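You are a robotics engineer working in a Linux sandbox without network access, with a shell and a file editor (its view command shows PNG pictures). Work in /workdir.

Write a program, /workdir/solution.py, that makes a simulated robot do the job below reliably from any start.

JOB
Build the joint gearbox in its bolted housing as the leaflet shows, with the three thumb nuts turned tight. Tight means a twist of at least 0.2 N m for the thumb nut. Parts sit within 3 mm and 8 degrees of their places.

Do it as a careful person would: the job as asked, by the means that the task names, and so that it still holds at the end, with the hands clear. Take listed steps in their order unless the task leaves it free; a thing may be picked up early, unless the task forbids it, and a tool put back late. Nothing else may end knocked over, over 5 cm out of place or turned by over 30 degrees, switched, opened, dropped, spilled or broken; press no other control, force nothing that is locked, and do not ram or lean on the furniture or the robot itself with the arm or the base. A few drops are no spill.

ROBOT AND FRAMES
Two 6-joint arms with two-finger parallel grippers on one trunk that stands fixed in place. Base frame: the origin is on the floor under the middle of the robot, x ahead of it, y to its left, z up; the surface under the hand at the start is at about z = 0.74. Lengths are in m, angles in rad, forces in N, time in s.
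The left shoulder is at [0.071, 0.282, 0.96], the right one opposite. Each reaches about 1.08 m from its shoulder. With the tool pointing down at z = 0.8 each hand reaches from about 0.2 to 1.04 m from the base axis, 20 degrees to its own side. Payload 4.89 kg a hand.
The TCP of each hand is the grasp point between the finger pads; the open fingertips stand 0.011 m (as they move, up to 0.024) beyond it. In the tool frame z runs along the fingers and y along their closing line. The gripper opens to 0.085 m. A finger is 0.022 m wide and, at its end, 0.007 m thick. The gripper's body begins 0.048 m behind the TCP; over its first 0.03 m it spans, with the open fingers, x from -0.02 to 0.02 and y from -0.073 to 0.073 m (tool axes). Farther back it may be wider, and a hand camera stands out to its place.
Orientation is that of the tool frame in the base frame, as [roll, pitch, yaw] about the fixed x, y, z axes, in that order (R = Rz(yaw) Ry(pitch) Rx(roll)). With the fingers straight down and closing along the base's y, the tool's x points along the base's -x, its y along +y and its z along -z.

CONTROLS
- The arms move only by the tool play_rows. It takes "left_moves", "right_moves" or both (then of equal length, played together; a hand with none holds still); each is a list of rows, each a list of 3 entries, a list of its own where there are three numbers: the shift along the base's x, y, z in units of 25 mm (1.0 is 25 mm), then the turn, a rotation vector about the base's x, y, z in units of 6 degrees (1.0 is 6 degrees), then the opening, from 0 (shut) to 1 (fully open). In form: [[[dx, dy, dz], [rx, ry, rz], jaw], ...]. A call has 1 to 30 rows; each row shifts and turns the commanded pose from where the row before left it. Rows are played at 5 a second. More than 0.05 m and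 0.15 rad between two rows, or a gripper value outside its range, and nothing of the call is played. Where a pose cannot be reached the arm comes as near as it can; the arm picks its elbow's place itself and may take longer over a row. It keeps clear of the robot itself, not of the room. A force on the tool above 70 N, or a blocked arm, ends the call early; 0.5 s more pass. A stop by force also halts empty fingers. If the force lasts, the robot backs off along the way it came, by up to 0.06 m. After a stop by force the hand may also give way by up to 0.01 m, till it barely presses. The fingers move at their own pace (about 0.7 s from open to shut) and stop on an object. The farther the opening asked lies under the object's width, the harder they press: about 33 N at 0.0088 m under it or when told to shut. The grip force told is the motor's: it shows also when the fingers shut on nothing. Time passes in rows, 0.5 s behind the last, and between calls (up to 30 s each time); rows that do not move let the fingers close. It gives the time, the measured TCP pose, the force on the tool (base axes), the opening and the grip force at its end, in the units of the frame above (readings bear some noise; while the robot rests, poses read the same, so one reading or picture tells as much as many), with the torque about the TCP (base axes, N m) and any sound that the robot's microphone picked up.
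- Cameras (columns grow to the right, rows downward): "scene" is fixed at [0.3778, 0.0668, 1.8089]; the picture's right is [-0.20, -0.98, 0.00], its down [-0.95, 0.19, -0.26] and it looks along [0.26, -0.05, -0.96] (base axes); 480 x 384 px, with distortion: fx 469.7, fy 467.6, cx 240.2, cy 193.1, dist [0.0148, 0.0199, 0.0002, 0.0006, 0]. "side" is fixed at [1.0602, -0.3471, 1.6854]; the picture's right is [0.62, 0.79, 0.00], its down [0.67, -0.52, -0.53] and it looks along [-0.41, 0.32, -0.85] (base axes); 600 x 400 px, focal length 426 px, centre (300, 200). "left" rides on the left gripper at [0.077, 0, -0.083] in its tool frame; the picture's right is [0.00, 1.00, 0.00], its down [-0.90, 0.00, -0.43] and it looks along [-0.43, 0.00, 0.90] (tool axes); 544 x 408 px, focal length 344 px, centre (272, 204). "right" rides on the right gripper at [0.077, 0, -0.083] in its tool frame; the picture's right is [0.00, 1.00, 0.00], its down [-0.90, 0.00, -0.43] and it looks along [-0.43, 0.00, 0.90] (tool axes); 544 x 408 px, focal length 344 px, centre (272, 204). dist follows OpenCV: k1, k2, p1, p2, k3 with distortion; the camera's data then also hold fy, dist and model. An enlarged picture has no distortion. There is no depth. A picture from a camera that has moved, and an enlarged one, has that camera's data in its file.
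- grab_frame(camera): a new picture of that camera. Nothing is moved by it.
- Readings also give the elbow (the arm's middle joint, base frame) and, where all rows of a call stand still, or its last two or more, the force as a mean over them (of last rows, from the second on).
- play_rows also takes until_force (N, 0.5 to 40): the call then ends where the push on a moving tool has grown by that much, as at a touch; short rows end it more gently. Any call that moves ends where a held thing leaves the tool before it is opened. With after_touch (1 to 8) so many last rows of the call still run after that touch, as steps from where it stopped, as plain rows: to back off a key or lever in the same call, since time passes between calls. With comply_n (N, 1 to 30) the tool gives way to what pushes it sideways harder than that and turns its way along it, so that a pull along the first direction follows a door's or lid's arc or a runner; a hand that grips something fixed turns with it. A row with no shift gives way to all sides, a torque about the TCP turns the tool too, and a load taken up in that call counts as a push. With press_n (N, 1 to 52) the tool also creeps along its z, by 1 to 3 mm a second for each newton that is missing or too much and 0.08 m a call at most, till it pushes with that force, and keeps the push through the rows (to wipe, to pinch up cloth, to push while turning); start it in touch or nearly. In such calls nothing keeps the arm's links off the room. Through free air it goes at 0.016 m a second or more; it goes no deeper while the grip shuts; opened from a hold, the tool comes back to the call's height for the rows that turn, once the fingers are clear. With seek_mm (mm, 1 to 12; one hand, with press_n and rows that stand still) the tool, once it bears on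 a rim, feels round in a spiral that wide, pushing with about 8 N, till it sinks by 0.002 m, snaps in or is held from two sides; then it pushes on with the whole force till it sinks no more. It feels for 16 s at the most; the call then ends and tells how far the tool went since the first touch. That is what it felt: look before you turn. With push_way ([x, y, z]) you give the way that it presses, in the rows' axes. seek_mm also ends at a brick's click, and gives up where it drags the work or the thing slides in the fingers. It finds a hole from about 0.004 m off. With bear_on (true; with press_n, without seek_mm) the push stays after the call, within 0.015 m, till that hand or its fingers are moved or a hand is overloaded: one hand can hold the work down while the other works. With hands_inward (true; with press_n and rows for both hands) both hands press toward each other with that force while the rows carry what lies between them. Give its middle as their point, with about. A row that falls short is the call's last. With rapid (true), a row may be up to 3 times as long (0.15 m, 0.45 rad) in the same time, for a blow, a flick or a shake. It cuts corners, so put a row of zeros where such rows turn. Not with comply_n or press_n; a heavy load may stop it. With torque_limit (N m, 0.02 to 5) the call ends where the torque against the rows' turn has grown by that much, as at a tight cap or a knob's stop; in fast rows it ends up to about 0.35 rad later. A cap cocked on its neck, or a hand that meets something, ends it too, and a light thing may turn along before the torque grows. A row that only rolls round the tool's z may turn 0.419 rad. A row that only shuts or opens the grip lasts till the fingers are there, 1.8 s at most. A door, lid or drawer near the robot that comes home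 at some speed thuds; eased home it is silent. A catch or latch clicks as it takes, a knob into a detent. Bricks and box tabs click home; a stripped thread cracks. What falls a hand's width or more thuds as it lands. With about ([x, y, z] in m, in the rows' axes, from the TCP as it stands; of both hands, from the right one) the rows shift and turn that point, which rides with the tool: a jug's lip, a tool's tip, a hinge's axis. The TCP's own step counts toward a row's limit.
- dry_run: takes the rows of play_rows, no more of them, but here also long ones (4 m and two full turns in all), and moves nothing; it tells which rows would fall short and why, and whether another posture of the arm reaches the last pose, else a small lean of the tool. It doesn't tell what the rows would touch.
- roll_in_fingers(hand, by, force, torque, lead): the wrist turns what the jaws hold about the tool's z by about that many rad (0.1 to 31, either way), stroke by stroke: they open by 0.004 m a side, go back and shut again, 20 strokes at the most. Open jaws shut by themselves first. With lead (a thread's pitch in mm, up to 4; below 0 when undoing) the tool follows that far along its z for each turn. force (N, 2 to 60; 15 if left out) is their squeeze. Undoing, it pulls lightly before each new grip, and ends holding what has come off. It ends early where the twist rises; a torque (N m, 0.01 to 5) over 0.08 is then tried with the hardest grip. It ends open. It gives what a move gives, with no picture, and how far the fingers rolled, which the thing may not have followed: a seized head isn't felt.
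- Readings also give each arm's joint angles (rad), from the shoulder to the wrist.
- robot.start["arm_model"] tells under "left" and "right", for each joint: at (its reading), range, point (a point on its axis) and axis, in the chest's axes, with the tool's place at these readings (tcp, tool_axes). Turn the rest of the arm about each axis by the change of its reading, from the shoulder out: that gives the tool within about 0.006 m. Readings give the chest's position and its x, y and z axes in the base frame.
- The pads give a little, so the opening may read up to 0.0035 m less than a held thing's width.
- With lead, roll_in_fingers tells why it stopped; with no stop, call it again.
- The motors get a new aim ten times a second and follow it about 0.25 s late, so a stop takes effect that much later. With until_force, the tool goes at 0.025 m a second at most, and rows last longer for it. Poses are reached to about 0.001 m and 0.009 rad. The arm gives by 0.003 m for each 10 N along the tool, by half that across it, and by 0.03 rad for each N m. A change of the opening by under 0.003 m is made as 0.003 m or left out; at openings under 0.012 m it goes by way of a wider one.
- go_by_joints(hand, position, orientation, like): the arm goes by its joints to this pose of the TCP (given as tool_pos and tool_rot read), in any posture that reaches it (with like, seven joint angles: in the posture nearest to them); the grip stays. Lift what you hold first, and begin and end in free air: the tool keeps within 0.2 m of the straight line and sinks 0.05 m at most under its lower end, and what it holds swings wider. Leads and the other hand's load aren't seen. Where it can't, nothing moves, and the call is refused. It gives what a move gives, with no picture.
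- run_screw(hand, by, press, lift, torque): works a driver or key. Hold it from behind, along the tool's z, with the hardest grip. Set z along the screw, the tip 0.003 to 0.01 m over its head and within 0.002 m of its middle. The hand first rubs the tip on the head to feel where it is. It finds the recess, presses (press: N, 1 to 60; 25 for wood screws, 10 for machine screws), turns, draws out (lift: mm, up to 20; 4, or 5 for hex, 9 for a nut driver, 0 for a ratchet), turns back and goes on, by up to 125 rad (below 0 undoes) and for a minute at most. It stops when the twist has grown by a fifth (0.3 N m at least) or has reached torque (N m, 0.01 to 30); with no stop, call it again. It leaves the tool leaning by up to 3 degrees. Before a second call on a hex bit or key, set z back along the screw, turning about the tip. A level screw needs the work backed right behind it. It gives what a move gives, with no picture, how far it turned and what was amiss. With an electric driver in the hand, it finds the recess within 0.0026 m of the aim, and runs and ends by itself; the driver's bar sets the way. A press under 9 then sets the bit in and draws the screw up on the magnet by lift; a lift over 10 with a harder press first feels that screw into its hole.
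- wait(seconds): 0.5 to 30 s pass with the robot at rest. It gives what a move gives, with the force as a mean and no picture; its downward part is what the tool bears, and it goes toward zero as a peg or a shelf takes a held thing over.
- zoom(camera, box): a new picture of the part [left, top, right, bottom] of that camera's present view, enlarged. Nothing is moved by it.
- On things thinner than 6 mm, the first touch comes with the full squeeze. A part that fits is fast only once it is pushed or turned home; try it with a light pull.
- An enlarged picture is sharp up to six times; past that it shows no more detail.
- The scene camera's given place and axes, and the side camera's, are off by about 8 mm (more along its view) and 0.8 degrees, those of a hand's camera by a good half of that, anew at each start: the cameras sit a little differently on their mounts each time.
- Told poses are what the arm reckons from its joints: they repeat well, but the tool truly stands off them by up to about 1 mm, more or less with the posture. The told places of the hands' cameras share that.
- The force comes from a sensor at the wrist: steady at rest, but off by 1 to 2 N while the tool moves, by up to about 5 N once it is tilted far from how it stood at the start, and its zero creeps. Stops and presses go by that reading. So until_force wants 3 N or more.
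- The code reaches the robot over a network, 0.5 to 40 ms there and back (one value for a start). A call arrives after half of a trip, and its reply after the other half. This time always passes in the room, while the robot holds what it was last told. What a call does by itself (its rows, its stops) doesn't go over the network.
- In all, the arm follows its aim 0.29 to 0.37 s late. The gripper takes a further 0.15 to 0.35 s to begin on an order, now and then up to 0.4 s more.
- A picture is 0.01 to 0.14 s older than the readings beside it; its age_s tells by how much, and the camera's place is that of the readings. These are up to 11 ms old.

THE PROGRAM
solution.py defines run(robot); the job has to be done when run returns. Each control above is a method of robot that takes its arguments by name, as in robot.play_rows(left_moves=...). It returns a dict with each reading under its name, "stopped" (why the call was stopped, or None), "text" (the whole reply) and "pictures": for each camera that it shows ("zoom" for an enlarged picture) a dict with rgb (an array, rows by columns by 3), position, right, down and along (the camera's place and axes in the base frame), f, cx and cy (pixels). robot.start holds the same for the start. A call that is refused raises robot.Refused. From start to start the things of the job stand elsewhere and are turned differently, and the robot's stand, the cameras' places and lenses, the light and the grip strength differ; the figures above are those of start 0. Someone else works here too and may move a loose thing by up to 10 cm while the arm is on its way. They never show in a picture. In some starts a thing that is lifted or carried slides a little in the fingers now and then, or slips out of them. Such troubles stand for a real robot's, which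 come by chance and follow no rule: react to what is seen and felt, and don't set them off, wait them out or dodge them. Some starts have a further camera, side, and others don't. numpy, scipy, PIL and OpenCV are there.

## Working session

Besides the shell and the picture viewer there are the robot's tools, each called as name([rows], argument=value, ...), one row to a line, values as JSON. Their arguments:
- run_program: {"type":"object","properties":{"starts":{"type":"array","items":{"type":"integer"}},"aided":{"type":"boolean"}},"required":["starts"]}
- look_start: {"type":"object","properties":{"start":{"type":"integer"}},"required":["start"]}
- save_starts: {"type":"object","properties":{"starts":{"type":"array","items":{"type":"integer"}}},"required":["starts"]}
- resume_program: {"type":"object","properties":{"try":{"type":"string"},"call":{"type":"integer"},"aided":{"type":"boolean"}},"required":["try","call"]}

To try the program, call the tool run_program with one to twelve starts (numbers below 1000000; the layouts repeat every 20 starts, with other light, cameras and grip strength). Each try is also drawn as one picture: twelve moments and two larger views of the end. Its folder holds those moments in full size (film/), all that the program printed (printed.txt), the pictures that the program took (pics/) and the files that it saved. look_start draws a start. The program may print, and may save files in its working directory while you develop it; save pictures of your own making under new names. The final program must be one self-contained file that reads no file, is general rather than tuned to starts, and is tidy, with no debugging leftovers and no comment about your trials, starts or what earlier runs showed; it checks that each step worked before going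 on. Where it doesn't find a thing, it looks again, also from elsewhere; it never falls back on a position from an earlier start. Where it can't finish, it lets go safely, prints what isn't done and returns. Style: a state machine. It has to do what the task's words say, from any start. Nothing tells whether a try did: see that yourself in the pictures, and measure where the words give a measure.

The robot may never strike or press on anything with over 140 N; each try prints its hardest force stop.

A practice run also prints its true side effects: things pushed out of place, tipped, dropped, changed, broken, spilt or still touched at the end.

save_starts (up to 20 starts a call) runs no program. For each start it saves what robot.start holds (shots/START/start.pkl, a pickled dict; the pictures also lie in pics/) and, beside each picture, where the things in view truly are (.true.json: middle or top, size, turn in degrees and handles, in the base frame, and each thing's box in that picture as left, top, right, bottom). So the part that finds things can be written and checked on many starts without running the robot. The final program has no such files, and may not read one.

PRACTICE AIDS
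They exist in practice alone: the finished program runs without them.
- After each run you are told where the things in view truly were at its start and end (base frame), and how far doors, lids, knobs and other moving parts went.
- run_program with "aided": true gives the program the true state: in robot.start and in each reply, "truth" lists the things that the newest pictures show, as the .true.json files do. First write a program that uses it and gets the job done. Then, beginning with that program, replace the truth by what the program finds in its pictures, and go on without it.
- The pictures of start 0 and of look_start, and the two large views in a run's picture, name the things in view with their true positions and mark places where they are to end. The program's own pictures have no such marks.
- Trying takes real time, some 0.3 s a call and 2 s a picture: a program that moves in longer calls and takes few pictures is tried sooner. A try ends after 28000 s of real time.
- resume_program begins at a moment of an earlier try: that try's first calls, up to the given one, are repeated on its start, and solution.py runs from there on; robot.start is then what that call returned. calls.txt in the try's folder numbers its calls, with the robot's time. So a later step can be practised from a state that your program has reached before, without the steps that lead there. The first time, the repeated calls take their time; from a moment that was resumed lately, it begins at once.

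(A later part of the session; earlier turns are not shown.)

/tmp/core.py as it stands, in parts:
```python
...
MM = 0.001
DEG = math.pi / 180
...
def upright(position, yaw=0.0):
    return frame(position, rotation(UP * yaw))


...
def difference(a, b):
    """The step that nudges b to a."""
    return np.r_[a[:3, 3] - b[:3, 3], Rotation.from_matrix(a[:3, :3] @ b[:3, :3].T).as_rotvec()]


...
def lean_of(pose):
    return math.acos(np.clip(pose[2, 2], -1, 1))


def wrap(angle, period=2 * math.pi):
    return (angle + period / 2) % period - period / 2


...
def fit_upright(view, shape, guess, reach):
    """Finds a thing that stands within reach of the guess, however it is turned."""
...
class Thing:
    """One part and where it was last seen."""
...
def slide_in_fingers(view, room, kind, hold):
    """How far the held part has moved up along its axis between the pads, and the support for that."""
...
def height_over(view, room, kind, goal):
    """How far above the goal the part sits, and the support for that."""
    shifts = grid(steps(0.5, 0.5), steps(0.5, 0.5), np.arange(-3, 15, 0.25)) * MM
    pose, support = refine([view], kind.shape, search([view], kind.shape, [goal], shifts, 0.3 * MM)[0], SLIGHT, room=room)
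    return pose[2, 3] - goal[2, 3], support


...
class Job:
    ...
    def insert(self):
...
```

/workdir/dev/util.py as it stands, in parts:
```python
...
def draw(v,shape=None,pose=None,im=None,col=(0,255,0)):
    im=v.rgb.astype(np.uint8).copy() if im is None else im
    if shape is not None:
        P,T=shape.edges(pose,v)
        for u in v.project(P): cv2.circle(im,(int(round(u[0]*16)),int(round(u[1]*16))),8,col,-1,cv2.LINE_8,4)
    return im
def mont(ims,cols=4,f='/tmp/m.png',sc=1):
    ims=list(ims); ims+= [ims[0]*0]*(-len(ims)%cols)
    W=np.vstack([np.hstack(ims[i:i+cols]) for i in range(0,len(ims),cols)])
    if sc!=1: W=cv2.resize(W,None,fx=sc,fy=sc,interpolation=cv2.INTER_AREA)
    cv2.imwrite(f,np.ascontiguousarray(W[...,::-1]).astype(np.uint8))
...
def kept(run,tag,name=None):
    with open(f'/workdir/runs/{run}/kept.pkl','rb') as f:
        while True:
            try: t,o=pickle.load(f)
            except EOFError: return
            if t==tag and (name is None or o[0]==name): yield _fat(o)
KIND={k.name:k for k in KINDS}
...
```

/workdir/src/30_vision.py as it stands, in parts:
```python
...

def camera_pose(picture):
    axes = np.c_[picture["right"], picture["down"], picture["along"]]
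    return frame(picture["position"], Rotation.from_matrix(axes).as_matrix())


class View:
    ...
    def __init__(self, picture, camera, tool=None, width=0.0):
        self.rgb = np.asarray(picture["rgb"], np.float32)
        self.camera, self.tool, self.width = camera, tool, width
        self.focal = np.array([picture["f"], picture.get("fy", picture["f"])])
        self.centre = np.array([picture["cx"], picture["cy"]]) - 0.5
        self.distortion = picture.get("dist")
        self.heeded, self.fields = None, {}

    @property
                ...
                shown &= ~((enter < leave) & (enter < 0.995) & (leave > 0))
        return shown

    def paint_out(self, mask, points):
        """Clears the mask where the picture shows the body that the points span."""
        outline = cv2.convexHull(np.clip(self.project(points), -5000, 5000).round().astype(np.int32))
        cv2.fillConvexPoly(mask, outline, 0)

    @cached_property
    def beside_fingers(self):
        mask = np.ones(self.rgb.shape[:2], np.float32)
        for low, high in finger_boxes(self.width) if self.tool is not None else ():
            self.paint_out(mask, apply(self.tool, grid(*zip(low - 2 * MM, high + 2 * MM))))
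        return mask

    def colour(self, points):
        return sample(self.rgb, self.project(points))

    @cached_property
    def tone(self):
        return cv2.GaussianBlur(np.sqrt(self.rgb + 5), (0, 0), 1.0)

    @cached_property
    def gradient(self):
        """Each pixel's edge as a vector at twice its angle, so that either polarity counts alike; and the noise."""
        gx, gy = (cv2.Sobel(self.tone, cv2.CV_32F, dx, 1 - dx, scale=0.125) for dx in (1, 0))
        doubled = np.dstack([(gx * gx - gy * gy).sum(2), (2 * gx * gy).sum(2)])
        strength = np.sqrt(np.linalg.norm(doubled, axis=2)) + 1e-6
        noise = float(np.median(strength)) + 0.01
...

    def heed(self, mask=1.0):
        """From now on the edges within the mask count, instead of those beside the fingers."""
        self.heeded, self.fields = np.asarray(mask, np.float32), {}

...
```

```bash
cd /workdir && sed -n 300,510p src/90_job.py; for f in dev/hooks.py dev/drop.py dev/resume.py dev/util.py dev/chk_hunt.py dev/lg.sh dev/build.sh; do echo "#### $f"; cat $f; done; ls runs
```

```text
    def insert(self):
        arm, kind = self.arm, self.thing.kind
        above = shifted(self.goal @ inverse(self.hold), UP * (kind.entry + 4 * MM))
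        self.go(above, stride=0.02, rest=2)
        arm.settle(above)
        deep_enough = 2.5 * MM + (kind.entry - 3 * MM if kind is THUMB_NUT else 0.0)
        left = self.lower()
        for _ in range(2):
            if abs(left) < deep_enough or self.height_left() < deep_enough:
                break
            arm.play([arm.aim] * 2, press_n=10, seek_mm=4)
            arm.aim = arm.pose
            note("SEEK", tell(arm), difference(arm.pose @ self.hold, self.goal) * 1000, arm.force)
            self.lower()
            left = self.height_left()
        if (arm.pose @ self.hold)[2, 3] - self.goal[2, 3] > deep_enough:
            raise Trouble(f"the {kind.name} does not go in")
        return self.tighten if kind is THUMB_NUT else self.release

    def tighten(self):
        arm = self.arm
        for _ in range(5):
            reply = arm.call("roll_in_fingers", hand=arm.name, by=31, force=15, torque=NUT_TORQUE, lead=1.0)
            arm.aim = arm.pose
            note("roll", tell(arm), reply["stopped"], difference(arm.pose @ self.hold, self.goal) * 1000, arm.width)
            if reply["stopped"]:
                break
        if "torque asked for" not in (reply["stopped"] or ""):
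            self.let_go(RELEASE_GAP)
            raise Trouble("the thumb nut does not come tight")
        return self.release

    def release(self):
        """Lets go and looks whether the part sits in its place."""
        thing, kind = self.thing, self.thing.kind
        thing.put(self.goal)
        self.let_go(RELEASE_GAP)
        view = self.arm.look_at(hull(self.goal, kind.shape.span + 12 * MM, 0, kind.height))
        height, support = height_over(view, self.room, kind, self.goal)
        note("seated", height * 1000, support)
        keep("seated", (kind.name, view, self.goal))
        if support < 0.5 or height > (1.7 if kind is THUMB_NUT else 2.8) * MM:
            raise Trouble(f"the {kind.name} does not sit in its place")
        self.count_seated(thing, self.seat)
        return self.choose

    # -- states: putting things right

    def recover(self):
        if self.room is None:
            return self.look_elsewhere
        if self.room.edge is None:
            return self.calibrate if any(arm.housing is None for arm in self.arms) else self.survey
        keep("trouble", ("t", self.arm.look()))
        if self.holding():
            return self.set_aside
        if self.thing is None:
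            return self.search if self.lost else self.choose
        place = self.thing.middle if self.hold is None else (self.arm.pose @ self.hold)[:3, 3]
        self.hold = None
        return self.begin_search(self.thing.kind, place)

    def look_elsewhere(self):
        """Gives the cameras a new view of the table."""
        for self.arm in self.arms:
            self.arm.opening = 0.0
            y = self.arm.side * (0.5, 0.3, 0.4)[self.troubles % 3]
            self.go(frame((0.5, y, 1.12), tool_axes(-self.arm.side * 0.8, -0.2)), rest=2)
        return self.find_housing

    def search(self):
        """Looks round the next place where the lost part may be."""
        if not self.places:
            print(f"The {self.lost.name} is nowhere to be seen.")
            return self.give_up
        place = self.places.pop(0)
        self.switch(min(self.arms, key=lambda arm: apart(arm.base, place) - 0.15 * (arm is self.arm)))
        views = self.look_round(place + UP * 0.02, 0.34, self.arm.look)
        keep("round", (self.lost.name, views, place, dump(self.room)))
        self.guesses = Hunt(views, self.room, self.lost, wide=True).guesses(place, SEARCH_REACH)
        note("search", self.lost.name, place, len(views))
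        return self.examine

    def examine(self):
        """Looks closely at the next guess, and sorts out whether the part is seated, stands or has to be fetched."""
        kind, room, guess = self.lost, self.room, next(self.guesses, None)
        if guess is None:
            return self.search
        thing = Thing(kind, guess)
        outline = hull(thing.pose, kind.shape.span + 8 * MM, -8 * MM, kind.height + 8 * MM)
        views = self.look_round(thing.middle, 0.25, lambda: self.arm.look_at(outline))
        keep("close", (kind.name, views, thing.pose, dump(self.room)))
        pose, support = Hunt(views, room, kind, wide=False).fit(thing.pose)
        thing.put(pose)
        note("examine", thing.middle * 1000, lean_of(pose) / DEG, support)
        if support < 0.45 or any(np.linalg.norm(thing.middle - other.middle) < kind.radius
                                 for other in room.loose + room.built if other.kind is kind):
            return self.examine
        self.thing, self.lost = thing, None
        for seat in self.seats[kind]:
            if kind is not THUMB_NUT and sits_in(thing, self.arm.housing @ seat):
                self.count_seated(thing, seat)
                return self.choose
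        room.loose.append(thing)
        if room.stands(thing):
            self.thing = None
            return self.choose
        return self.fetch

    def fetch(self):
        """Settles on a way to get hold of a part that cannot be taken to its seat from where it is."""
        thing, room, offers = self.thing, self.room, []
        for arm in sorted(self.arms, key=lambda arm: arm is not self.arm):
            if not (offers and offers[0][1].clear):
                offers += [(arm, grasp) for grasp in stray_grasps(arm, room, thing) if self.untried(grasp.tool)][:1]
        arm, self.grasp = max(offers, key=lambda offer: offer[1].clear, default=(None, None))
        note("fetch", [(a.name, g.clear, g.worth * 1000, g.width, g.gap, g.tool[:3, 2]) for a, g in offers])
        if not (self.grasp and self.grasp.clear):
            stroke = drag(self.arm, room, thing)
            if stroke and self.untried(stroke[0]):
                self.stroke = stroke
                return self.draw_out
            if self.neighbours() and thing is self.stray():
                return self.make_room
        if not self.grasp:
            print(f"The {thing.kind.name} lies where the fingers cannot get at it.")
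            return self.give_up
        self.switch(arm)
        self.direct, arm.opening = False, self.grasp.width + 2 * self.grasp.gap
        self.travel(self.grasp.tool, 0)
        return self.pick

    def draw_out(self):
        """Draws a lying part toward the open under the fingertips."""
        arm, (tool, way) = self.arm, self.stroke
        note("drag", tool[:3, 3] * 1000, way * 1000)
        self.tried.append(tool)
        arm.opening = 0.0
        self.travel(tool, 0)
        self.go(shifted(tool, UP * 8 * MM), stride=0.02, rest=1)
        arm.settle(shifted(tool, UP * 8 * MM))
        if arm.move(shifted(arm.aim, -UP * 13 * MM), stride=2 * MM, until_force=3):
            arm.move(arm.aim, shifted(arm.aim, way), stride=4 * MM, press_n=3)
            arm.aim = arm.pose
        note("dragged", difference(arm.pose, tool) * 1000, arm.force)
        self.rise()
        return self.begin_search(self.thing.kind, self.thing.middle + way / 2)

    def make_room(self):
        """Turns to the nearest part that is in the way of a stray one, to set it aside first."""
        room = self.room
        other = min(self.neighbours(), key=lambda other: apart(other.middle, self.thing.middle) - other.kind.radius)
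        note("make room", other.kind.name, other.place * 1000)
        if other in room.built:
            room.built.remove(other)
            room.loose.append(other)
            self.seats[RING_PIN].append(min(RING_PIN.seats,
                                            key=lambda seat: apart((room.housing @ seat)[:3, 3], other.place)))
        self.thing = other
        return self.fetch

    def set_aside(self):
        """Puts the held part down on a free spot, standing if the grasp allows it."""
        arm, thing = self.arm, self.thing
        self.goal = free_spot(arm, self.room, thing.kind, self.hold, self.grasp.width)
        if self.goal is None:
            self.let_go(self.grasp.gap)
            raise Trouble(f"there is no free spot for the {thing.kind.name}")
        note("aside", self.goal[:3, 3] * 1000, lean_of(self.goal) / DEG)
        self.rise(until_force=20)
        tool = self.goal @ inverse(self.hold)
        self.travel(tool, 0)
        self.go(shifted(tool, UP * 12 * MM), stride=0.02)
        left = self.lower()
        self.go(shifted(arm.aim, UP * 0.5 * MM))
        thing.put(self.goal)
        self.let_go(APPROACH_GAP)
        if abs(left) > 6 * MM or abs(self.goal[2, 2]) < 0.9:
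            return self.begin_search(thing.kind, thing.middle)
        thing.put(upright((*thing.middle[:2], self.room.table), yaw_of(self.goal)))
        self.room.loose.append(thing)
        self.thing = None
        return self.choose

    # -- states: the end

    def finish(self):
        self.park()
        print("The gearbox is built, and its thumb nuts are tight.")

    def give_up(self):
        for step in (self.set_aside, self.park) if self.holding() else (self.park,):
            try:
                step()
            except (Trouble, self.robot.Refused) as trouble:
                print(f"Trouble in {step.__name__}: {trouble}")
                self.arm.set_jaws(self.arm.width + 2 * RELEASE_GAP)
                self.hold = None
        print("Not fitted:", ", ".join(f"{len(seats)} x {kind.name}" for kind, seats in self.seats.items() if seats))


def run(robot):
    Job(robot).run()
#### dev/hooks.py

import pickle as _pk, time as _tm
_n=[0]
def note(*a):
    np.set_printoptions(precision=2,suppress=True,linewidth=170)
    with open('log.txt','a') as f: print(*[round(float(x),2) if isinstance(x,(float,np.floating)) else x for x in a],file=f)
def _slim(o):
    if isinstance(o,View):
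        return {'view':1,'rgb':cv2.imencode('.png',o.rgb.astype(np.uint8))[1],'camera':o.camera,'tool':o.tool,'width':o.width,'focal':o.focal,'centre':o.centre,'dist':o.distortion}
    if isinstance(o,(list,tuple)): return [_slim(x) for x in o]
    return o
def keep(tag,o):
    _n[0]+=1
    with open('kept.pkl','ab') as f: _pk.dump((tag,_slim(o)),f)
def tell(arm):
    return [r for r in arm.readings['text'].split('\n') if not r.startswith(('left_','right_','chest','time')) and 'joints allow' not in r]
def dump(room):
    return {'housing':room.housing,'rack':room.rack,'leaflet':room.leaflet,'edge':room.edge,'loose':[(t.kind.name,t.pose) for t in room.loose],'built':[(t.kind.name,t.pose) for t in room.built]}
_bs=Job.begin_search
def _begin(self,kind,place):
    keep('check',(kind.name,{'room':dump(self.room),'arm':self.arm.name,'lost':kind.name,'place':np.array(place),'time':self.arm.readings['time'],
        'pics':{k:{'f':p['f'],'cx':p['cx'],'cy':p['cy'],'shape':p['rgb'].shape} for k,p in self.robot.start['pictures'].items()},
        'arms':{a.name:{'mount':a.mount,'housing':a.housing,'bias':a.bias,'pictures':a.pictures} for a in self.arms}}))
    return _bs(self,kind,place)
Job.begin_search=_begin
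#### dev/drop.py

# practice only: the fingers are opened on the way now and then, to get dropped parts to practise on
import random as _r
CHANCE={'ring pin':0.33}
_seen={}
_carry=Job.carry
def carry(self):
    k=self.thing.kind.name
    if not hasattr(self,'rng'): self.rng=_r.Random(int(self.robot.start['pictures']['left']['rgb'].sum()))
    self.arm.drop=None
    n=_seen.get(k,0)
    if self.rng.random()<CHANCE.get(k,0.5) and n<(3 if k=='ring pin' else 1):
        _seen[k]=n+1
        self.arm.drop=self.rng.uniform(0.04,0.12+apart(self.thing.place,self.room.housing[:3,3])-(0.03 if len(self.thing.kind.seats)>1 else 0))
    return _carry(self)
Job.carry=carry
_play=Arm.play
def play(self,poses,**o):
    if getattr(self,'drop',None) is not None:
        if 'until_force' in o: self.drop=None
        else:
            last=self.aim
            for i,p in enumerate(poses):
                self.drop-=np.linalg.norm(p[:3,3]-last[:3,3]); last=p
                if self.drop<0:
                    self.drop=None; rows=[]; w=self.width+0.006
                    for j,q in enumerate(poses[:i+2]):
                        s=difference(q,self.aim); self.aim=q
                        rows.append([(s[:3]/ROW_SHIFT).tolist(),(s[3:]/ROW_TURN).tolist(),0 if j<i-2 else w/FULL_WIDTH])
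                    rows+=[[[0,0,0],[0,0,0],w/FULL_WIDTH]]*3
                    for f in range(0,len(rows),30): self.call('play_rows',**{self.name+'_moves':rows[f:f+30]})
                    self.aim=self.pose; self.set_jaws(0)
                    return 'PRACTICE DROP'
    return _play(self,poses,**o)
Arm.play=play
#### dev/resume.py
# resume.py RUN TAG INDEX : prints code that restores a Job from a kept 'round'/'close' entry or a checkpoint
import sys,base64,zlib; sys.path.insert(0,'/workdir/dev')
from util import *
run,tag,i=sys.argv[1],sys.argv[2],int(sys.argv[3]); n=int(run.split('start')[1])%20
st=pickle.load(open(f'/workdir/shots/{n}/start.pkl','rb'))
e=list(kept(run,tag))[i]
if tag=='check': S=e[1]
else:
    v=e[1][0]; name='left' if len(sys.argv)<5 else sys.argv[4]
    S={'room':e[3],'arm':name,'lost':e[0],'place':e[2] if tag=='round' else e[2][:3,3],'arms':{a:{'mount':inverse(v.tool)@v.camera,'housing':e[3]['housing']} for a in('left','right')}}
S['start']={'arm_model':st['arm_model'],'chest position':st['chest position'],'pictures':{k:{'f':p['f'],'cx':p['cx'],'cy':p['cy'],'shape':p['rgb'].shape} for k,p in st['pictures'].items()}}
if 'pics' in S: S['start']['pictures']=S['pics']
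print('time',S.get('time'),file=sys.stderr)
print('''
import base64 as _b,zlib as _z
_S=_pk.loads(_z.decompress(_b.b64decode(%r)))
class _Proxy:
    def __init__(s,r):
        s.r=r; s.start=dict(r.start); s.start.update(_S['start'])
        s.start['pictures']={k:dict(p,rgb=np.zeros(p['shape'])) for k,p in _S['start']['pictures'].items()}
    def __getattr__(s,k): return getattr(s.r,k)
def restore(robot,cls=None):
    K={k.name:k for k in KINDS}; p=_Proxy(robot)
    p.start.update({k:v for k,v in robot.wait(seconds=0.5).items() if k!='pictures'})
    j=(cls or Job)(p); d=_S['room']; r=j.room=Room(d['housing']); r.rack,r.leaflet,r.edge=d['rack'],d['leaflet'],d['edge']
    r.loose=[Thing(K[n],q) for n,q in d['loose']]; r.built=[Thing(K[n],q) for n,q in d['built']]
    for t in r.built: j.seats[t.kind]=[s for s in j.seats[t.kind] if apart((r.housing@s)[:3,3],t.place)>0.008]
    for a in j.arms:
        a.__dict__.update(_S['arms'][a.name]); a.aim=a.pose
        if a.name==_S['arm']: j.arm=a
    j.begin_search(K[_S['lost']],_S['place']); return j
def run(robot):
    j=restore(robot); j.find_housing=j.search; j.run()
'''%base64.b64encode(zlib.compress(pickle.dumps(S))))
#### dev/util.py
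import sys,json,glob,pickle,time,os
import numpy as np
from PIL import Image
np.set_printoptions(precision=2,suppress=True,linewidth=170)
os.system('cat /workdir/src/* > /tmp/core.py'); sys.path.insert(0,'/tmp')
import core
core.note=lambda *a: LOG.append(a)
core.keep=lambda *a: None
LOG=[]
from core import *
def truth(n):
    T={}
    for f in glob.glob(f'/workdir/shots/{n%20}/pics/*.true.json'):
        for t in json.load(open(f))['things']: T[(t['name'],tuple(t['centre']))]=t
    return list(T.values())
def load(f):
    p=json.load(open(f[:-4]+'.json'))
    for k in('position','right','down','along'): p[k]=np.array(p[k])
    p['rgb']=np.array(Image.open(f).convert('RGB')); return p
def hview(p,mount,width=.085):
    tool=camera_pose(p)@inverse(MOUNT); return View(p,tool@mount,tool,width)
def draw(v,shape=None,pose=None,im=None,col=(0,255,0)):
    im=v.rgb.astype(np.uint8).copy() if im is None else im
    if shape is not None:
        P,T=shape.edges(pose,v)
        for u in v.project(P): cv2.circle(im,(int(round(u[0]*16)),int(round(u[1]*16))),8,col,-1,cv2.LINE_8,4)
    return im
def mont(ims,cols=4,f='/tmp/m.png',sc=1):
    ims=list(ims); ims+= [ims[0]*0]*(-len(ims)%cols)
    W=np.vstack([np.hstack(ims[i:i+cols]) for i in range(0,len(ims),cols)])
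    if sc!=1: W=cv2.resize(W,None,fx=sc,fy=sc,interpolation=cv2.INTER_AREA)
    cv2.imwrite(f,np.ascontiguousarray(W[...,::-1]).astype(np.uint8))
class Fake:
    def __init__(s,n): s.start=pickle.load(open(f'/workdir/shots/{n}/start.pkl','rb'))
def fake_arms(n=0):
    r=Fake(n); rd=dict(r.start); return [Arm(r,k,rd) for k in('left','right')]
def _fat(o):
    if isinstance(o,dict) and o.get('view'):
        v=View({'rgb':cv2.imdecode(o['rgb'],1),'f':o['focal'][0],'fy':o['focal'][1],'cx':o['centre'][0]+.5,'cy':o['centre'][1]+.5,'dist':o['dist']},o['camera'],o['tool'],o['width']); return v
    if isinstance(o,list): return [_fat(x) for x in o]
    return o
def kept(run,tag,name=None):
    with open(f'/workdir/runs/{run}/kept.pkl','rb') as f:
        while True:
            try: t,o=pickle.load(f)
            except EOFError: return
            if t==tag and (name is None or o[0]==name): yield _fat(o)
KIND={k.name:k for k in KINDS}
def undump(d):
    r=Room(d['housing']); r.rack,r.leaflet,r.edge=d['rack'],d['leaflet'],d['edge']
    r.loose=[Thing(KIND[n],p) for n,p in d['loose']]; r.built=[Thing(KIND[n],p) for n,p in d['built']]; return r
#### dev/chk_hunt.py
# chk_hunt.py RUN... : replays the first wide search and close fit of each loss
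import sys; sys.path.insert(0,'/workdir/dev')
from util import *
from multiprocessing import Pool
def job(a):
    run,tag,i=a; name,V,x,d=list(kept(run,tag))[i]; room=undump(d); k=KIND[name]; t0=time.time(); LOG.clear()
    if tag=='round':
        g=next(Hunt(V,room,k,True).guesses(x,.13),None); sc=[round(float(l[3]),2) for l in LOG]
        return f"{run} {i} {name} {'none' if g is None else (Thing(k,g).middle*1000).round(0)} {0 if g is None else lean_of(g)/DEG:.0f} {sc} {time.time()-t0:.0f}s"
    p,s=Hunt(V,room,k,False).fit(x)
    return f"{run} close {i} {name} {(Thing(k,p).middle*1000).round(1)} {lean_of(p)/DEG:.0f} {s:.2f} {len(LOG)} {time.time()-t0:.0f}s"
A=[]
for r in sys.argv[2:]:
    run,_,ii=r.partition(':')
    A+=[(run,sys.argv[1],i) for i in (map(int,ii.split(',')) if ii else range(len(list(kept(run,sys.argv[1])))))]
for o in Pool(2).imap(job,A): print(o)
#### dev/lg.sh
# lg.sh run : the recovery lines of a log
awk '/^TROUBLE/{p=1} /^merit/{p=0} p||/^SEEK|^survey/' /workdir/runs/$1/log.txt | grep -v "${2:-^zzz}" | sed 's/np.float64//g; s/array//g; s/\([0-9]\.[0-9][0-9][0-9]\)[0-9]*/\1/g; s/  */ /g' | cut -c1-150
#### dev/build.sh
cd /workdir; cat src/* dev/hooks.py $@ > solution.py; python3 -c "import solution"; rm -rf __pycache__
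002_start0
003_start0
004_start0
005_start0
006_start0
007_start0
007_start12
007_start13
007_start3
007_start8
007_start9
008_start12
009_start0
009_start12
009_start13
009_start3
009_start5
009_start8
010_start0
010_start12
011_start0
012_start1
012_start2
012_start3
012_start4
012_start5
012_start6
012_start7
012_start8
013_start10
013_start11
013_start13
013_start14
013_start15
013_start16
013_start17
013_start18
013_start19
013_start9
014_start20
014_start21
014_start22
015_start22
```

```bash
cd /workdir && export OMP_NUM_THREADS=1 && sh dev/lg.sh 014_start20 | head -70; cat > /tmp/a.py <<'E'
import sys; sys.path.insert(0,'/workdir/dev')
from util import *
C=list(kept('014_start20','close'))
for i,(name,V,x,d) in enumerate(C):
    print(i,name,len(V),Thing(KIND[name],x).middle*1000,lean_of(x)/DEG)
name,V,x,d=C[1]
mont([draw(v) for v in V],3)
E
python3 /tmp/a.py
```

```text
survey 19 True [ 0.41 -0.65] [0.98 0.65]
SEEK ['the left tool went since the first touch: [-0.001, -0.000, -0.001]', 'stopped in row 2 (left hand): it sank and bears again, or is held from tw
SEEK ['the left tool went since the first touch: [-0.002, 0.000, -0.001]', 'stopped in row 2 (left hand): it sank and bears again, or is held from two
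SEEK ['the left tool went since the first touch: [0.0, 0.000, -0.010]', 'stopped in row 2 (left hand): it sank and bears again, or is held from two si
TROUBLE 317.1 carry PRACTICE DROP
search ring pin [0.66 0.1 0.74] 5
guess [585.15 60.59 759.53] 39.59 0.47 0.32
guess [637.15 120.09 749.53] 91.37 1.22 0.0
fit [0.87 0.73 0.85 0.77 0.79]
examine [636.35 119.9 746.63] 89.76 0.79
fetch left 26 [((13.118), (0.012), (0.004), ([ 0.41, -0.28, -0.87]))]
sight ring pin left [652.42 108.83 746.66] [-0.5 0.12 0.12] 0.94
grip 11.9 [ 0.03 -0.29 -0.41 2.93 -2.78 -0.29] [-0.02 -1.05 0.95]
aside [550.1 160.45 740.03] 0.0
down ft hand): the force on the tool changed by as much [-0.09 0.66 0.56 3.05 0.66 -0.94] [ 0.2 -0.2 -0.2]
sight ring pin left [550.35 161.56 740.92] [0.25 1.11 0.89] 0.91
TROUBLE 395.0 carry PRACTICE DROP
search ring pin [ 0.6 -0.01 0.74] 5
guess [573.17 53.32 765.03] 30.45 0.79 0.17
guess [573.67 52.32 768.03] 30.7 0.91 0.05
guess [567.17 43.32 744.03] 43.65 0.56 0.32
guess [584.17 65.82 760.03] 5.59 0.65 0.32
guess [570.17 39.32 783.03] 12.33 0.65 0.0
guess [567.67 -31.18 757.53] 32.77 0.27 0.32
guess [577.17 -47.68 755.53] 40.58 0.14 0.32
guess [588.17 63.82 768.03] 30.5 0.79 0.05
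guess [568.17 -30.68 768.03] 23.71 0.5 0.07
guess [565.17 21.32 751.03] 30.11 0.31 0.32
guess [567.17 -27.18 768.03] 15.95 0.47 0.07
guess [623.17 85.32 769.53] 58.64 0.48 0.0
fit [0.36 0.22 0.34 0.23 0.23]
examine [572.09 55.34 771.91] 43.42 0.23
fit [0.31 0.24 0.3 0.2 0.3 ]
examine [572.05 55.29 768.11] 43.96 0.3
search ring pin [0.65 0. 0.74] 5
guess [573.1 55.45 755.53] 43.63 0.79 0.32
guess [576.6 51.45 777.03] 28.66 1.04 0.0
fit [0.36 0.18 0.29 0.27 0.33]
examine [574.44 54.79 773.05] 42.26 0.29
guess [582.6 67.45 752.53] 46.48 0.56 0.32
guess [572.1 41.45 764.53] 15.24 0.64 0.21
guess [601.1 73.45 768.03] 76.37 0.65 0.0
guess [678.1 84.45 771.03] 17.95 0.59 0.0
guess [569.1 -32.55 765.53] 11.62 0.32 0.17
guess [588.6 67.45 772.03] 23.47 0.81 0.0
guess [573.6 38.45 781.03] 35.58 0.73 0.0
guess [581.1 52.45 801.03] 20.42 0.41 0.3
guess [586.1 -55.55 753.03] 24.65 0.09 0.32
guess [633.1 87.45 762.53] 54.55 0.51 0.04
guess [606.1 78.95 785.03] 40.11 0.47 0.0
fit [0.22 0.36 0.26 0.2 0.16]
examine [587.23 61.62 775.51] 34.21 0.22
fit [0.27 0.29 0.24 0.35 0.24]
examine [570.66 52.95 746.93] 32.25 0.27
search ring pin [0.48 0. 0.74] 5
guess [564.1 58.45 764.03] 43.63 0.49 0.14
guess [584.1 64.95 744.03] 35.51 0.67 0.32
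guess [566.1 28.45 756.53] 9.61 0.44 0.32
guess [569.6 -30.05 744.03] 41.03 0.37 0.32
guess [558.1 53.45 777.03] 44.4 0.74 0.14
guess [554.1 5.45 792.03] 17.74 0.5 0.13
guess [567.6 -21.55 747.53] 23.39 0.32 0.32
guess [577.6 54.95 777.03] 73.65 0.5 0.0
guess [556.1 -7.05 788.03] 16.87 0.43 0.14
guess [567.6 -42.05 768.03] 31.46 0.31 0.04
guess [583.1 -51.55 745.03] 28.89 0.12 0.32
guess [573.6 -60.05 773.53] 32.8 0.36 0.0
fit [0.12 0.35 0.1 0.03 0.16]
examine [561.2 57.1 781.96] 55.92 0.12
fit [0.33 0.36 0.22 0.18 0.27]
0 ring pin 5 [637.15 120.09 749.53] 91.36831652557326
1 ring pin 5 [573.67  52.32 768.03] 30.702988866488397
2 ring pin 5 [573.17  53.32 765.03] 30.451797182792376
3 ring pin 5 [576.6   51.45 777.03] 28.65793339958173
4 ring pin 5 [588.6   67.45 772.03] 23.468044828778787
5 ring pin 5 [573.1   55.45 755.53] 43.62801490875334
6 ring pin 5 [558.1   53.45 777.03] 44.40266053445446
7 ring pin 5 [584.1   64.95 744.03] 35.508579827285445
8 ring pin 5 [577.1   61.45 771.03] 45.064659429863376
9 ring pin 5 [604.1   80.95 768.03] 44.955166560617236
10 ring pin 5 [588.6   65.95 756.03] 29.99999999999999
11 ring pin 5 [574.1  -59.55 776.03] 49.11595527373993
12 ring pin 5 [567.6   60.45 771.03] 47.88363898737001
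13 ring pin 5 [561.6   62.45 768.03] 47.98706744908075
14 ring pin 5 [684.1   86.95 768.03] 30.107775025381674
15 ring pin 5 [927.6  290.45 858.53] 9.896430626329435
16 ring pin 5 [865.6  287.45 837.03] 17.74397018249331
17 ring pin 5 [847.1  287.95 811.03] 15.061179870468735
```

View /tmp/m.png

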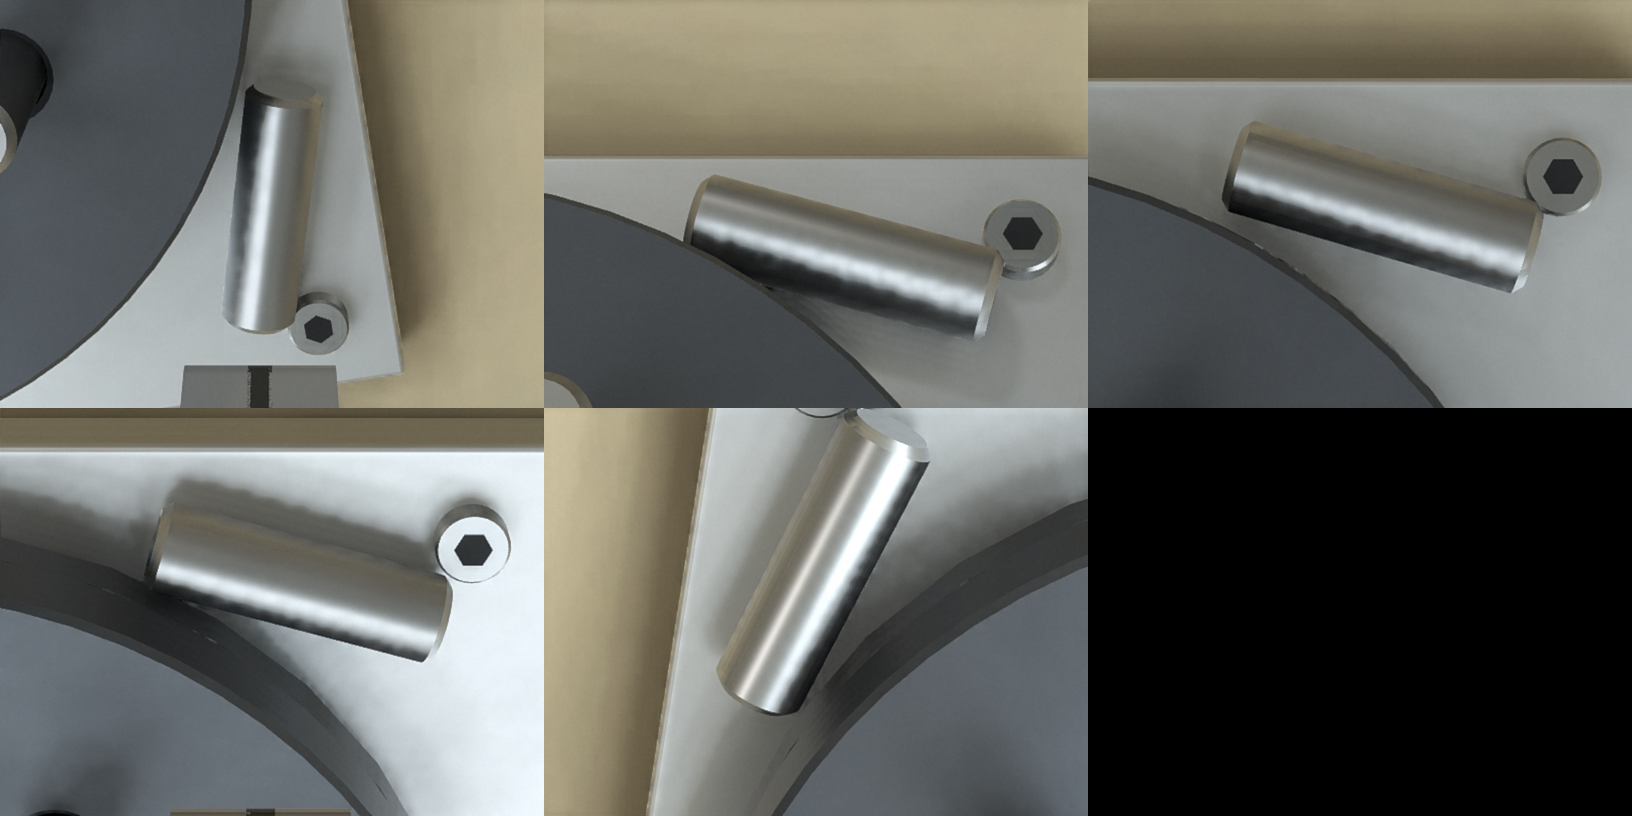

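```bash
cd /workdir && export OMP_NUM_THREADS=1 && cat > /tmp/a.py <<'E'
import sys; sys.path.insert(0,'/workdir/dev')
from util import *
C=list(kept('014_start20','close'))
name,V,x,d=C[1]
def grad(t):
    gx, gy = (cv2.Sobel(t, cv2.CV_32F, dx, 1 - dx, scale=0.125) for dx in (1, 0))
    doubled = np.dstack([(gx * gx - gy * gy).sum(2), (2 * gx * gy).sum(2)])
    return doubled,np.sqrt(np.linalg.norm(doubled, axis=2)) + 1e-6
ims=[]
for v in V[1:4]:
    d1,s1=grad(v.tone); noise=np.median(s1)+.01
    w0=s1**2/(s1**2+(5*noise)**2)
    s3=cv2.GaussianBlur(s1,(0,0),3)
    s=np.maximum(s1-s3,0)
    w=s**2/(s**2+(2.5*noise)**2)
    d4,s4=grad(cv2.GaussianBlur(v.tone,(0,0),3))
    s=np.maximum(s1-s4,0)
    w2=s**2/(s**2+(3*noise)**2)
    print(noise)
    ims+=[np.dstack([a*255]*3) for a in (w0,w,w2)]
mont(ims,3)
E
python3 /tmp/a.py
```

```text
0.044324473
0.05328493
0.059865154
```

View /tmp/m.png

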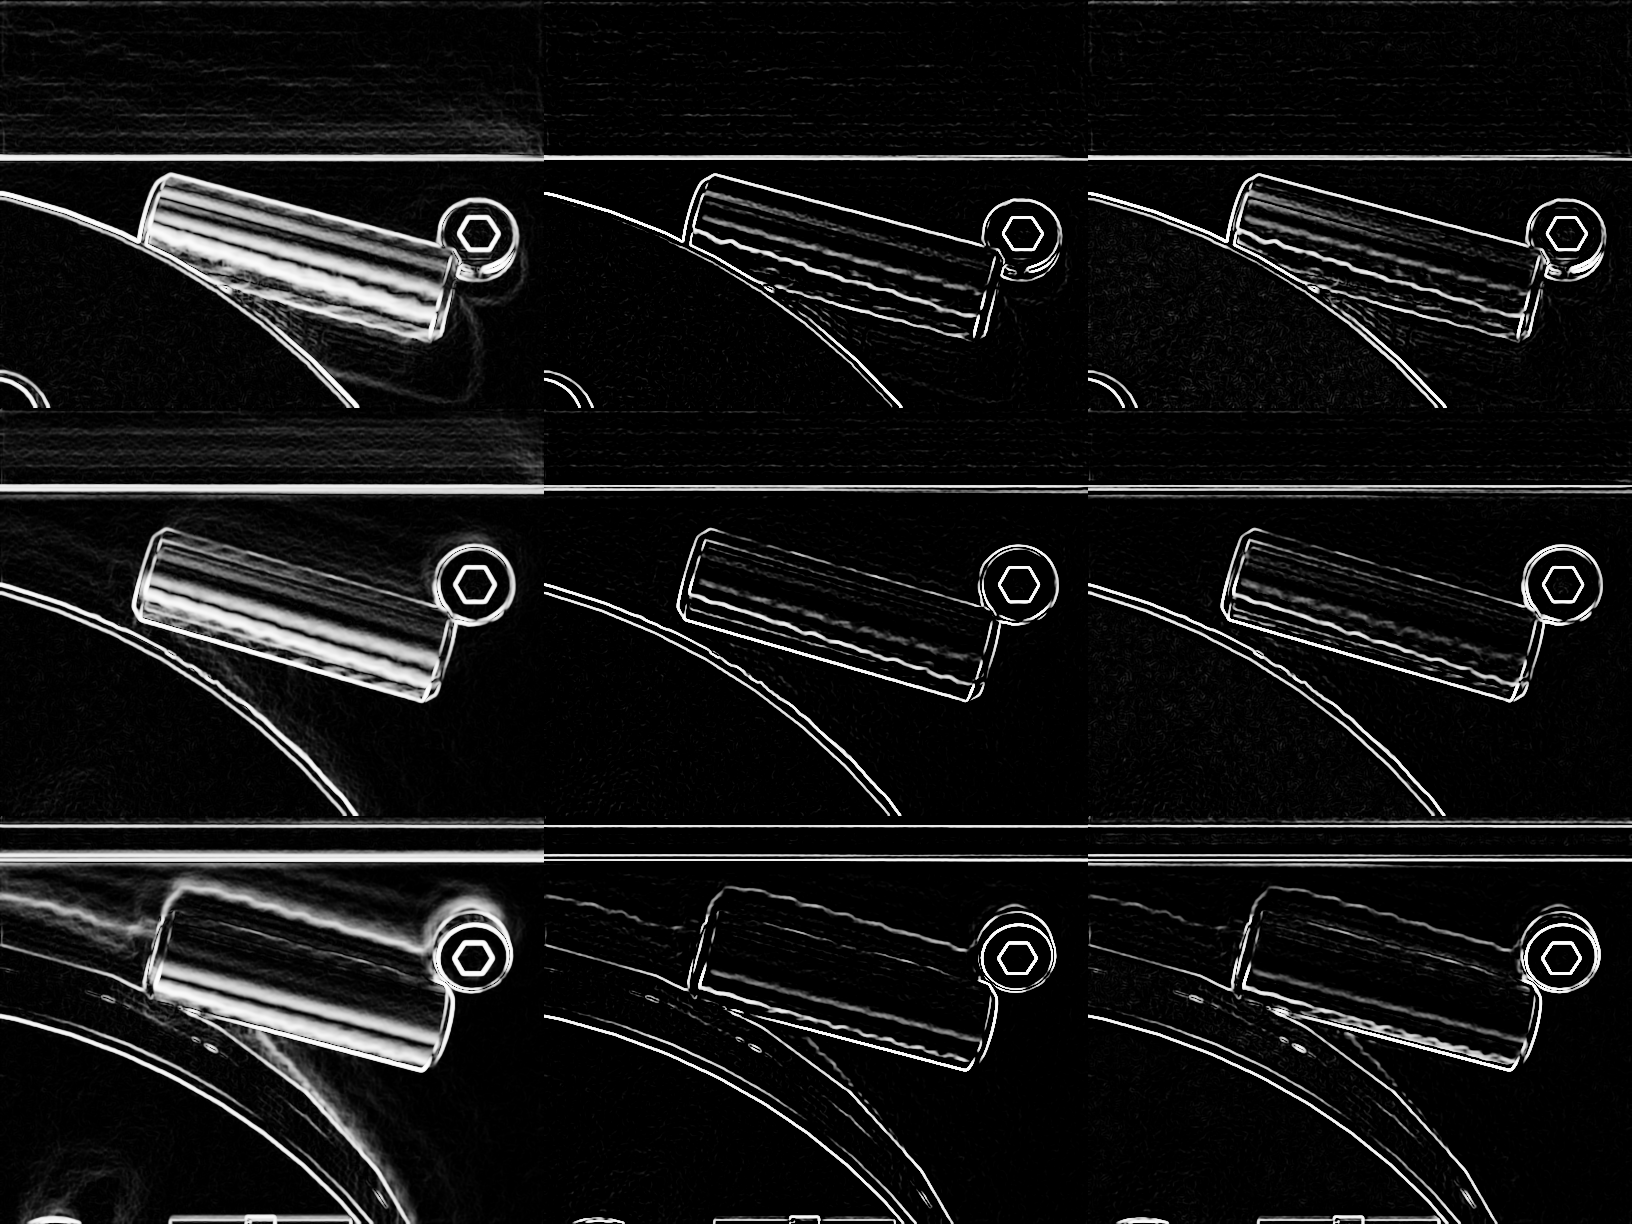

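```bash
cd /workdir && export OMP_NUM_THREADS=1 && python3 - <<'E'
import re
s=open('src/30_vision.py').read()
old=s[s.index('    @cached_property\n    def gradient'):s.index('    def heed')]
new='''    @cached_property
    def gradient(self):
        """Each pixel's edge as a vector at twice its angle, so that either polarity counts alike; and the noise.

        In an enlarged picture only sharp edges count, as shadows and gleams are soft there.
        """
        doubled, strength = doubled_gradient(self.tone)
        noise = float(np.median(strength)) + 0.01
        soft = doubled_gradient(cv2.GaussianBlur(self.tone, (0, 0), 3))[1] if self.enlarged else 0.0
        excess = np.maximum(strength - soft, 0) / ((3 if self.enlarged else 5) * noise)
        return doubled * (excess ** 2 / (excess ** 2 + 1) / strength ** 2)[..., None], noise

'''
s=s.replace(old,new)
s=s.replace('''def camera_pose(picture):''','''def doubled_gradient(image):
    gx, gy = (cv2.Sobel(image, cv2.CV_32F, dx, 1 - dx, scale=0.125) for dx in (1, 0))
    doubled = np.dstack([(gx * gx - gy * gy).sum(2), (2 * gx * gy).sum(2)])
    return doubled, np.sqrt(np.linalg.norm(doubled, axis=2)) + 1e-6


def camera_pose(picture):''')
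s=s.replace('''        self.distortion = picture.get("dist")
''','''        self.distortion = picture.get("dist")
        self.enlarged = picture["f"] > 1.3 * self.rgb.shape[1]
''')
open('src/30_vision.py','w').write(s)
E
python3 dev/chk_hunt.py close 014_start20:0,1,2,3,4,5,6,7 014_start21 014_start22
```

```text
014_start20 close 0 ring pin [636.4 119.9 746.6] 90 0.78 1 1s
014_start20 close 1 ring pin [575.5  57.3 758.7] 89 0.86 2 9s
014_start20 close 2 ring pin [575.4  57.2 758.9] 91 0.88 2 9s
014_start20 close 3 ring pin [575.5  57.1 758.8] 91 0.79 2 10s
014_start20 close 4 ring pin [575.4  57.4 758.9] 90 0.87 2 10s
014_start20 close 5 ring pin [575.4  57.3 759. ] 89 0.88 2 8s
014_start20 close 6 ring pin [575.6  57.1 758.6] 90 0.86 2 8s
014_start20 close 7 ring pin [575.4  57.  759.1] 90 0.87 2 8s
014_start21 close 0 ring pin [504.1 -79.3 792.5] 0 0.95 1 1s
014_start21 close 1 cam [550.2 -52.8 782.5] 0 0.96 1 7s
014_start21 close 2 lobed disc [481.9  58.9 758.3] 13 0.90 1 7s
014_start21 close 3 output flange [ 397.6 -494.3  764.9] 1 0.89 1 6s
014_start21 close 4 spacer [ 559.7 -203.9  755.9] 90 0.88 1 1s
014_start21 close 5 thumb nut [ 671.2 -218.   751.6] 39 0.90 1 1s
014_start22 close 0 ring pin [558.1  76.3 746.1] 90 0.86 1 1s
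014_start22 close 1 ring pin [656.  154.1 746. ] 90 0.85 1 1s
```

```bash
cd /workdir && export OMP_NUM_THREADS=1 && cat > dev/chk_fits.py <<'E'
# chk_fits.py RUN... : replays sight / held / seated fits
import sys; sys.path.insert(0,'/workdir/dev')
from util import *
from multiprocessing import Pool
def job(run):
    rng=np.random.default_rng(0); out=[]; S=[];H=[];T=[]
    for name,v,p in kept(run,'sight'):
        if lean_of(p)>0.01: continue
        k=KIND[name]; g=upright(p[:3,3]+np.r_[rng.uniform(-3,3,2)*MM,0])
        q,s=fit_upright(v,k.shape,g,4*MM); d=difference(q,p)
        e=abs(wrap(d[5],2*np.pi/k.shape.folds))/DEG if k.shape.folds else 0
        S.append((np.linalg.norm(d[:2])*1000,e,s))
        if S[-1][0]>.25 or e>1 or s<.5: out.append(f'  sight {name} {np.round(S[-1],2)}')
    for name,v,h in kept(run,'held'):
        sl,s=slide_in_fingers(v,None,KIND[name],h); H.append((sl*1000,s))
        if abs(sl)>1.5*MM or s<.5: out.append(f'  held {name} {np.round(H[-1],2)}')
    for name,v,g in kept(run,'seated'):
        h,s=height_over(v,None,KIND[name],g); T.append((h*1000,s))
        if abs(h)>1.5*MM or s<.6: out.append(f'  seated {name} {np.round(T[-1],2)}')
    f=lambda a:(np.min(a,0),np.max(a,0)) if a else None
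    return f'{run} {f(S)} {f(H)} {f(T)}\n'.replace('array','')+'\n'.join(out)
for o in Pool(2).imap(job,sys.argv[1:]): print(o)
E
time python3 dev/chk_fits.py 014_start20 014_start21 014_start22 013_start10 013_start13 013_start14 013_start16 013_start18 2>&1 | tail -50
```

```text
014_start20 (([0. , 0. , 0.9]), ([0.  , 0.  , 0.97])) (([-0.44,  0.47]), ([0.99, 0.81])) (([-1.63,  0.8 ]), ([0.71, 0.85]))
  held ring pin [0.83 0.47]
  seated ring pin [-1.63  0.8 ]
014_start21 (([0.  , 0.  , 0.82]), ([0.1 , 0.06, 1.  ])) (([-9.78,  0.61]), ([0.44, 0.97])) (([-1.14,  0.67]), ([1.35, 0.93]))
  held ring pin [-9.78  0.64]
  held thumb nut [-5.57  0.97]
014_start22 (([0.  , 0.  , 0.95]), ([0.  , 0.  , 0.99])) (([-0.03,  0.77]), ([-0.03,  0.77])) (([-1.12,  0.82]), ([-1.12,  0.82]))

013_start10 (([0.  , 0.  , 0.82]), ([0.01, 0.13, 1.  ])) (([-1.02,  0.53]), ([0.47, 0.92])) (([-1.12,  0.7 ]), ([0.93, 0.94]))

013_start13 (([0.  , 0.  , 0.85]), ([0.  , 0.29, 1.  ])) (([-4.24,  0.58]), ([0.25, 0.95])) (([-1.14,  0.79]), ([0.94, 0.82]))
  held ring pin [-4.24  0.58]
013_start14 (([0.  , 0.  , 0.74]), ([0.01, 0.36, 1.  ])) (([-5.79,  0.63]), ([0.35, 0.98])) (([-1.5 ,  0.69]), ([0.95, 0.97]))
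  held ring pin [-5.79  0.63]
013_start16 (([0., 0., 0.]), ([4.67, 0.1 , 0.98])) (([-0.24,  0.64]), ([0.51, 0.96])) (([-1.41,  0.68]), ([1.62, 0.91]))
  sight spacer [2.49 0.   0.  ]
  sight thumb nut [4.67 0.   0.92]
  seated ring pin [1.62 0.8 ]
013_start18 (([0.  , 0.  , 0.82]), ([0.  , 0.25, 1.  ])) (([-1.59,  0.59]), ([0.44, 0.85])) (([-1.35,  0.79]), ([1.16, 0.85]))
  held ring pin [-1.59  0.85]
real	0m23.591s
user	0m43.773s
sys	0m1.592s
```

```bash
cd /workdir && grep -n "held" runs/014_start21/log.txt | awk '$2<-1.5 || $2>1.5'; grep -n -B3 -A4 "held -[5-9]" runs/014_start21/log.txt | cut -c1-170; grep -n "sight spacer\|sight thumb" runs/013_start16/log.txt | cut -c1-150; tail -5 runs/013_start16/log.txt | cut -c1-200; grep -n "" runs/014_start22/calls.txt | sed -n 160,167p | cut -c1-120; python3 dev/resume.py 014_start22 close 1 > /tmp/res.py; sh dev/lg.sh 014_start22 | tail -8
```

```text
47:TROUBLE 207.2 carry stopped in row 7 (left hand): the held thing left the tool; the commanded pose is now the measured one
70:held -9.77 0.79
217:held -5.57 0.97
67-grip 12.0 [-0.02  0.2  -0.21 -4.92 -2.18 -0.61] [-0.58 -0.54  0.04]
68-held 0.44 0.77
69-down ft hand): the force on the tool changed by as much [-0.16  0.25 10.86 -0.   -0.    2.57] [ 0.  -0.2  0.2]
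70:held -9.77 0.79
71-seated 0.93 0.98
72-sight ring pin right [ 433.01 -149.16  740.9 ] [-1.01 -1.05 -0.  ] 0.97
73-merit 8.0 yaw 0.33
74-sight ring pin right [ 433.26 -149.27  740.9 ] [ 0.25 -0.1  -0.  ] 0.94
--
214-merit 8.0 yaw -0.23
215-sight thumb nut right [ 661.19 -426.65  740.9 ] [-0.01 -0.28  0.  ] 0.87
216-grip 27.2 [-0.35 -0.67 -0.15  1.55 -0.37 -3.3 ] [ 0.85 -0.77  0.13]
217:held -5.57 0.97
218-down ght hand): the force on the tool changed by as muc [ 0.27 -0.76  6.15 -1.82  1.21  1.81] [ 1.1 -0.5  0.9]
219-roll ['fingers rolled: 17.453', 'strokes: 7'] None [   -0.52    -0.66     3.66    -4.25   -13.09 -1743.13] 0.04
220-roll ['fingers rolled: 15.708', 'strokes: 6'] None [   -1.13    -1.12     1.75     5.29    -6.28 -1745.19] 0.04
221-roll ['fingers rolled: 4.922', 'strokes: 4', 'stopped: the twist at the wrist rose to the torque asked for'] the twist at the wrist rose to the torque asked for [ -0.
92:sight spacer right [ 358.81 -184.51  740.15] [-0.62  0.92 -0.  ] 0.0 0.98
94:sight spacer right [ 354.97 -186.13  740.15] [-3.84 -1.62  0.  ] 0.0 0.0
98:sight spacer right [ 345.89 -242.9   740.15] [-0.44 -0.28 -0.  ] -0.0 0.96
100:sight spacer right [ 346.04 -242.93  740.15] [ 0.15 -0.02  0.  ] -0.0 0.95
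105:sight spacer right [ 473.86 -248.89  740.15] [-1.47  4.24 -0.  ] 0.0 0.95
107:sight spacer right [ 474.09 -249.05  740.15] [ 0.23 -0.16  0.  ] 0.0 0.96
112:sight spacer right [538.73  26.19 740.15] [-0.7   0.13 -0.  ] -0.0 0.95
114:sight spacer right [538.55  26.33 740.15] [-0.18  0.13  0.  ] -0.0 0.95
128:sight thumb nut right [ 377.54 -106.93  740.15] [-0.29  0.7  -0.  ] -0.0 0.94
130:sight thumb nut right [ 377.41 -106.91  740.15] [-0.13  0.02 -0.  ] -0.0 0.94
138:sight thumb nut right [ 561.56 -306.64  740.15] [12.73 -1.01 -0.  ] 0.0 0.33
142:sight thumb nut right [ 566.15 -306.43  740.15] [ 0.12 -0.07 -0.  ] 0.0 0.98
144:sight thumb nut right [ 565.98 -305.99  740.15] [-0.18  0.44  0.  ] 0.0 0.97
152:sight thumb nut right [698.38  51.55 740.15] [-0.06 -0.02 -0.  ] -0.0 0.91
154:sight thumb nut right [698.45  51.66 740.15] [0.08 0.11 0.  ] -0.0 0.9
above [-0.45  0.56  0.46 -0.72  2.87 -4.76] [0.36 0.24 0.2 ]
down stopped in row 6 (right hand): the force on the tool changed by as muc [ 0.05  0.06  6.06  0.    0.   -4.76] [ 0.4 -0.4  0.4]
roll ['fingers rolled: 17.104', 'strokes: 6'] None [   -0.45     0.66     4.06    -9.62   -13.13 -1388.68] 0.04
roll ['fingers rolled: 15.708', 'strokes: 6'] None [   -0.35     0.16     2.36   -10.91    -8.95 -1393.71] 0.04
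roll ['fingers rolled: 5.306', 'strokes: 4', 'stopped: the twist at the wrist rose to the torque asked for'] the twist at the wrist rose to the torque asked for [ -0.35   0.36   2.56 -11.26   4.83 353
160:160 254.6 s zoom
161:161 256.5 s play_rows
162:162 256.6 s zoom
163:163 259.9 s play_rows
164:164 259.9 s zoom
165:165 265.6 s play_rows
sight ring pin left [579.86 248.94 740.09] [-0.22 -1.55 0.21] 0.95
TROUBLE 231.9 carry PRACTICE DROP
search ring pin [0.72 0.09 0.74] 5
guess [656.91 154.16 747.88] 90.09 1.2 0.0
fit [0.82 0.86 0.82 0.74 0.89]
examine [656.02 154.12 745.88] 89.63 0.82
fetch left 0 []
fetch right 0 []time None
```

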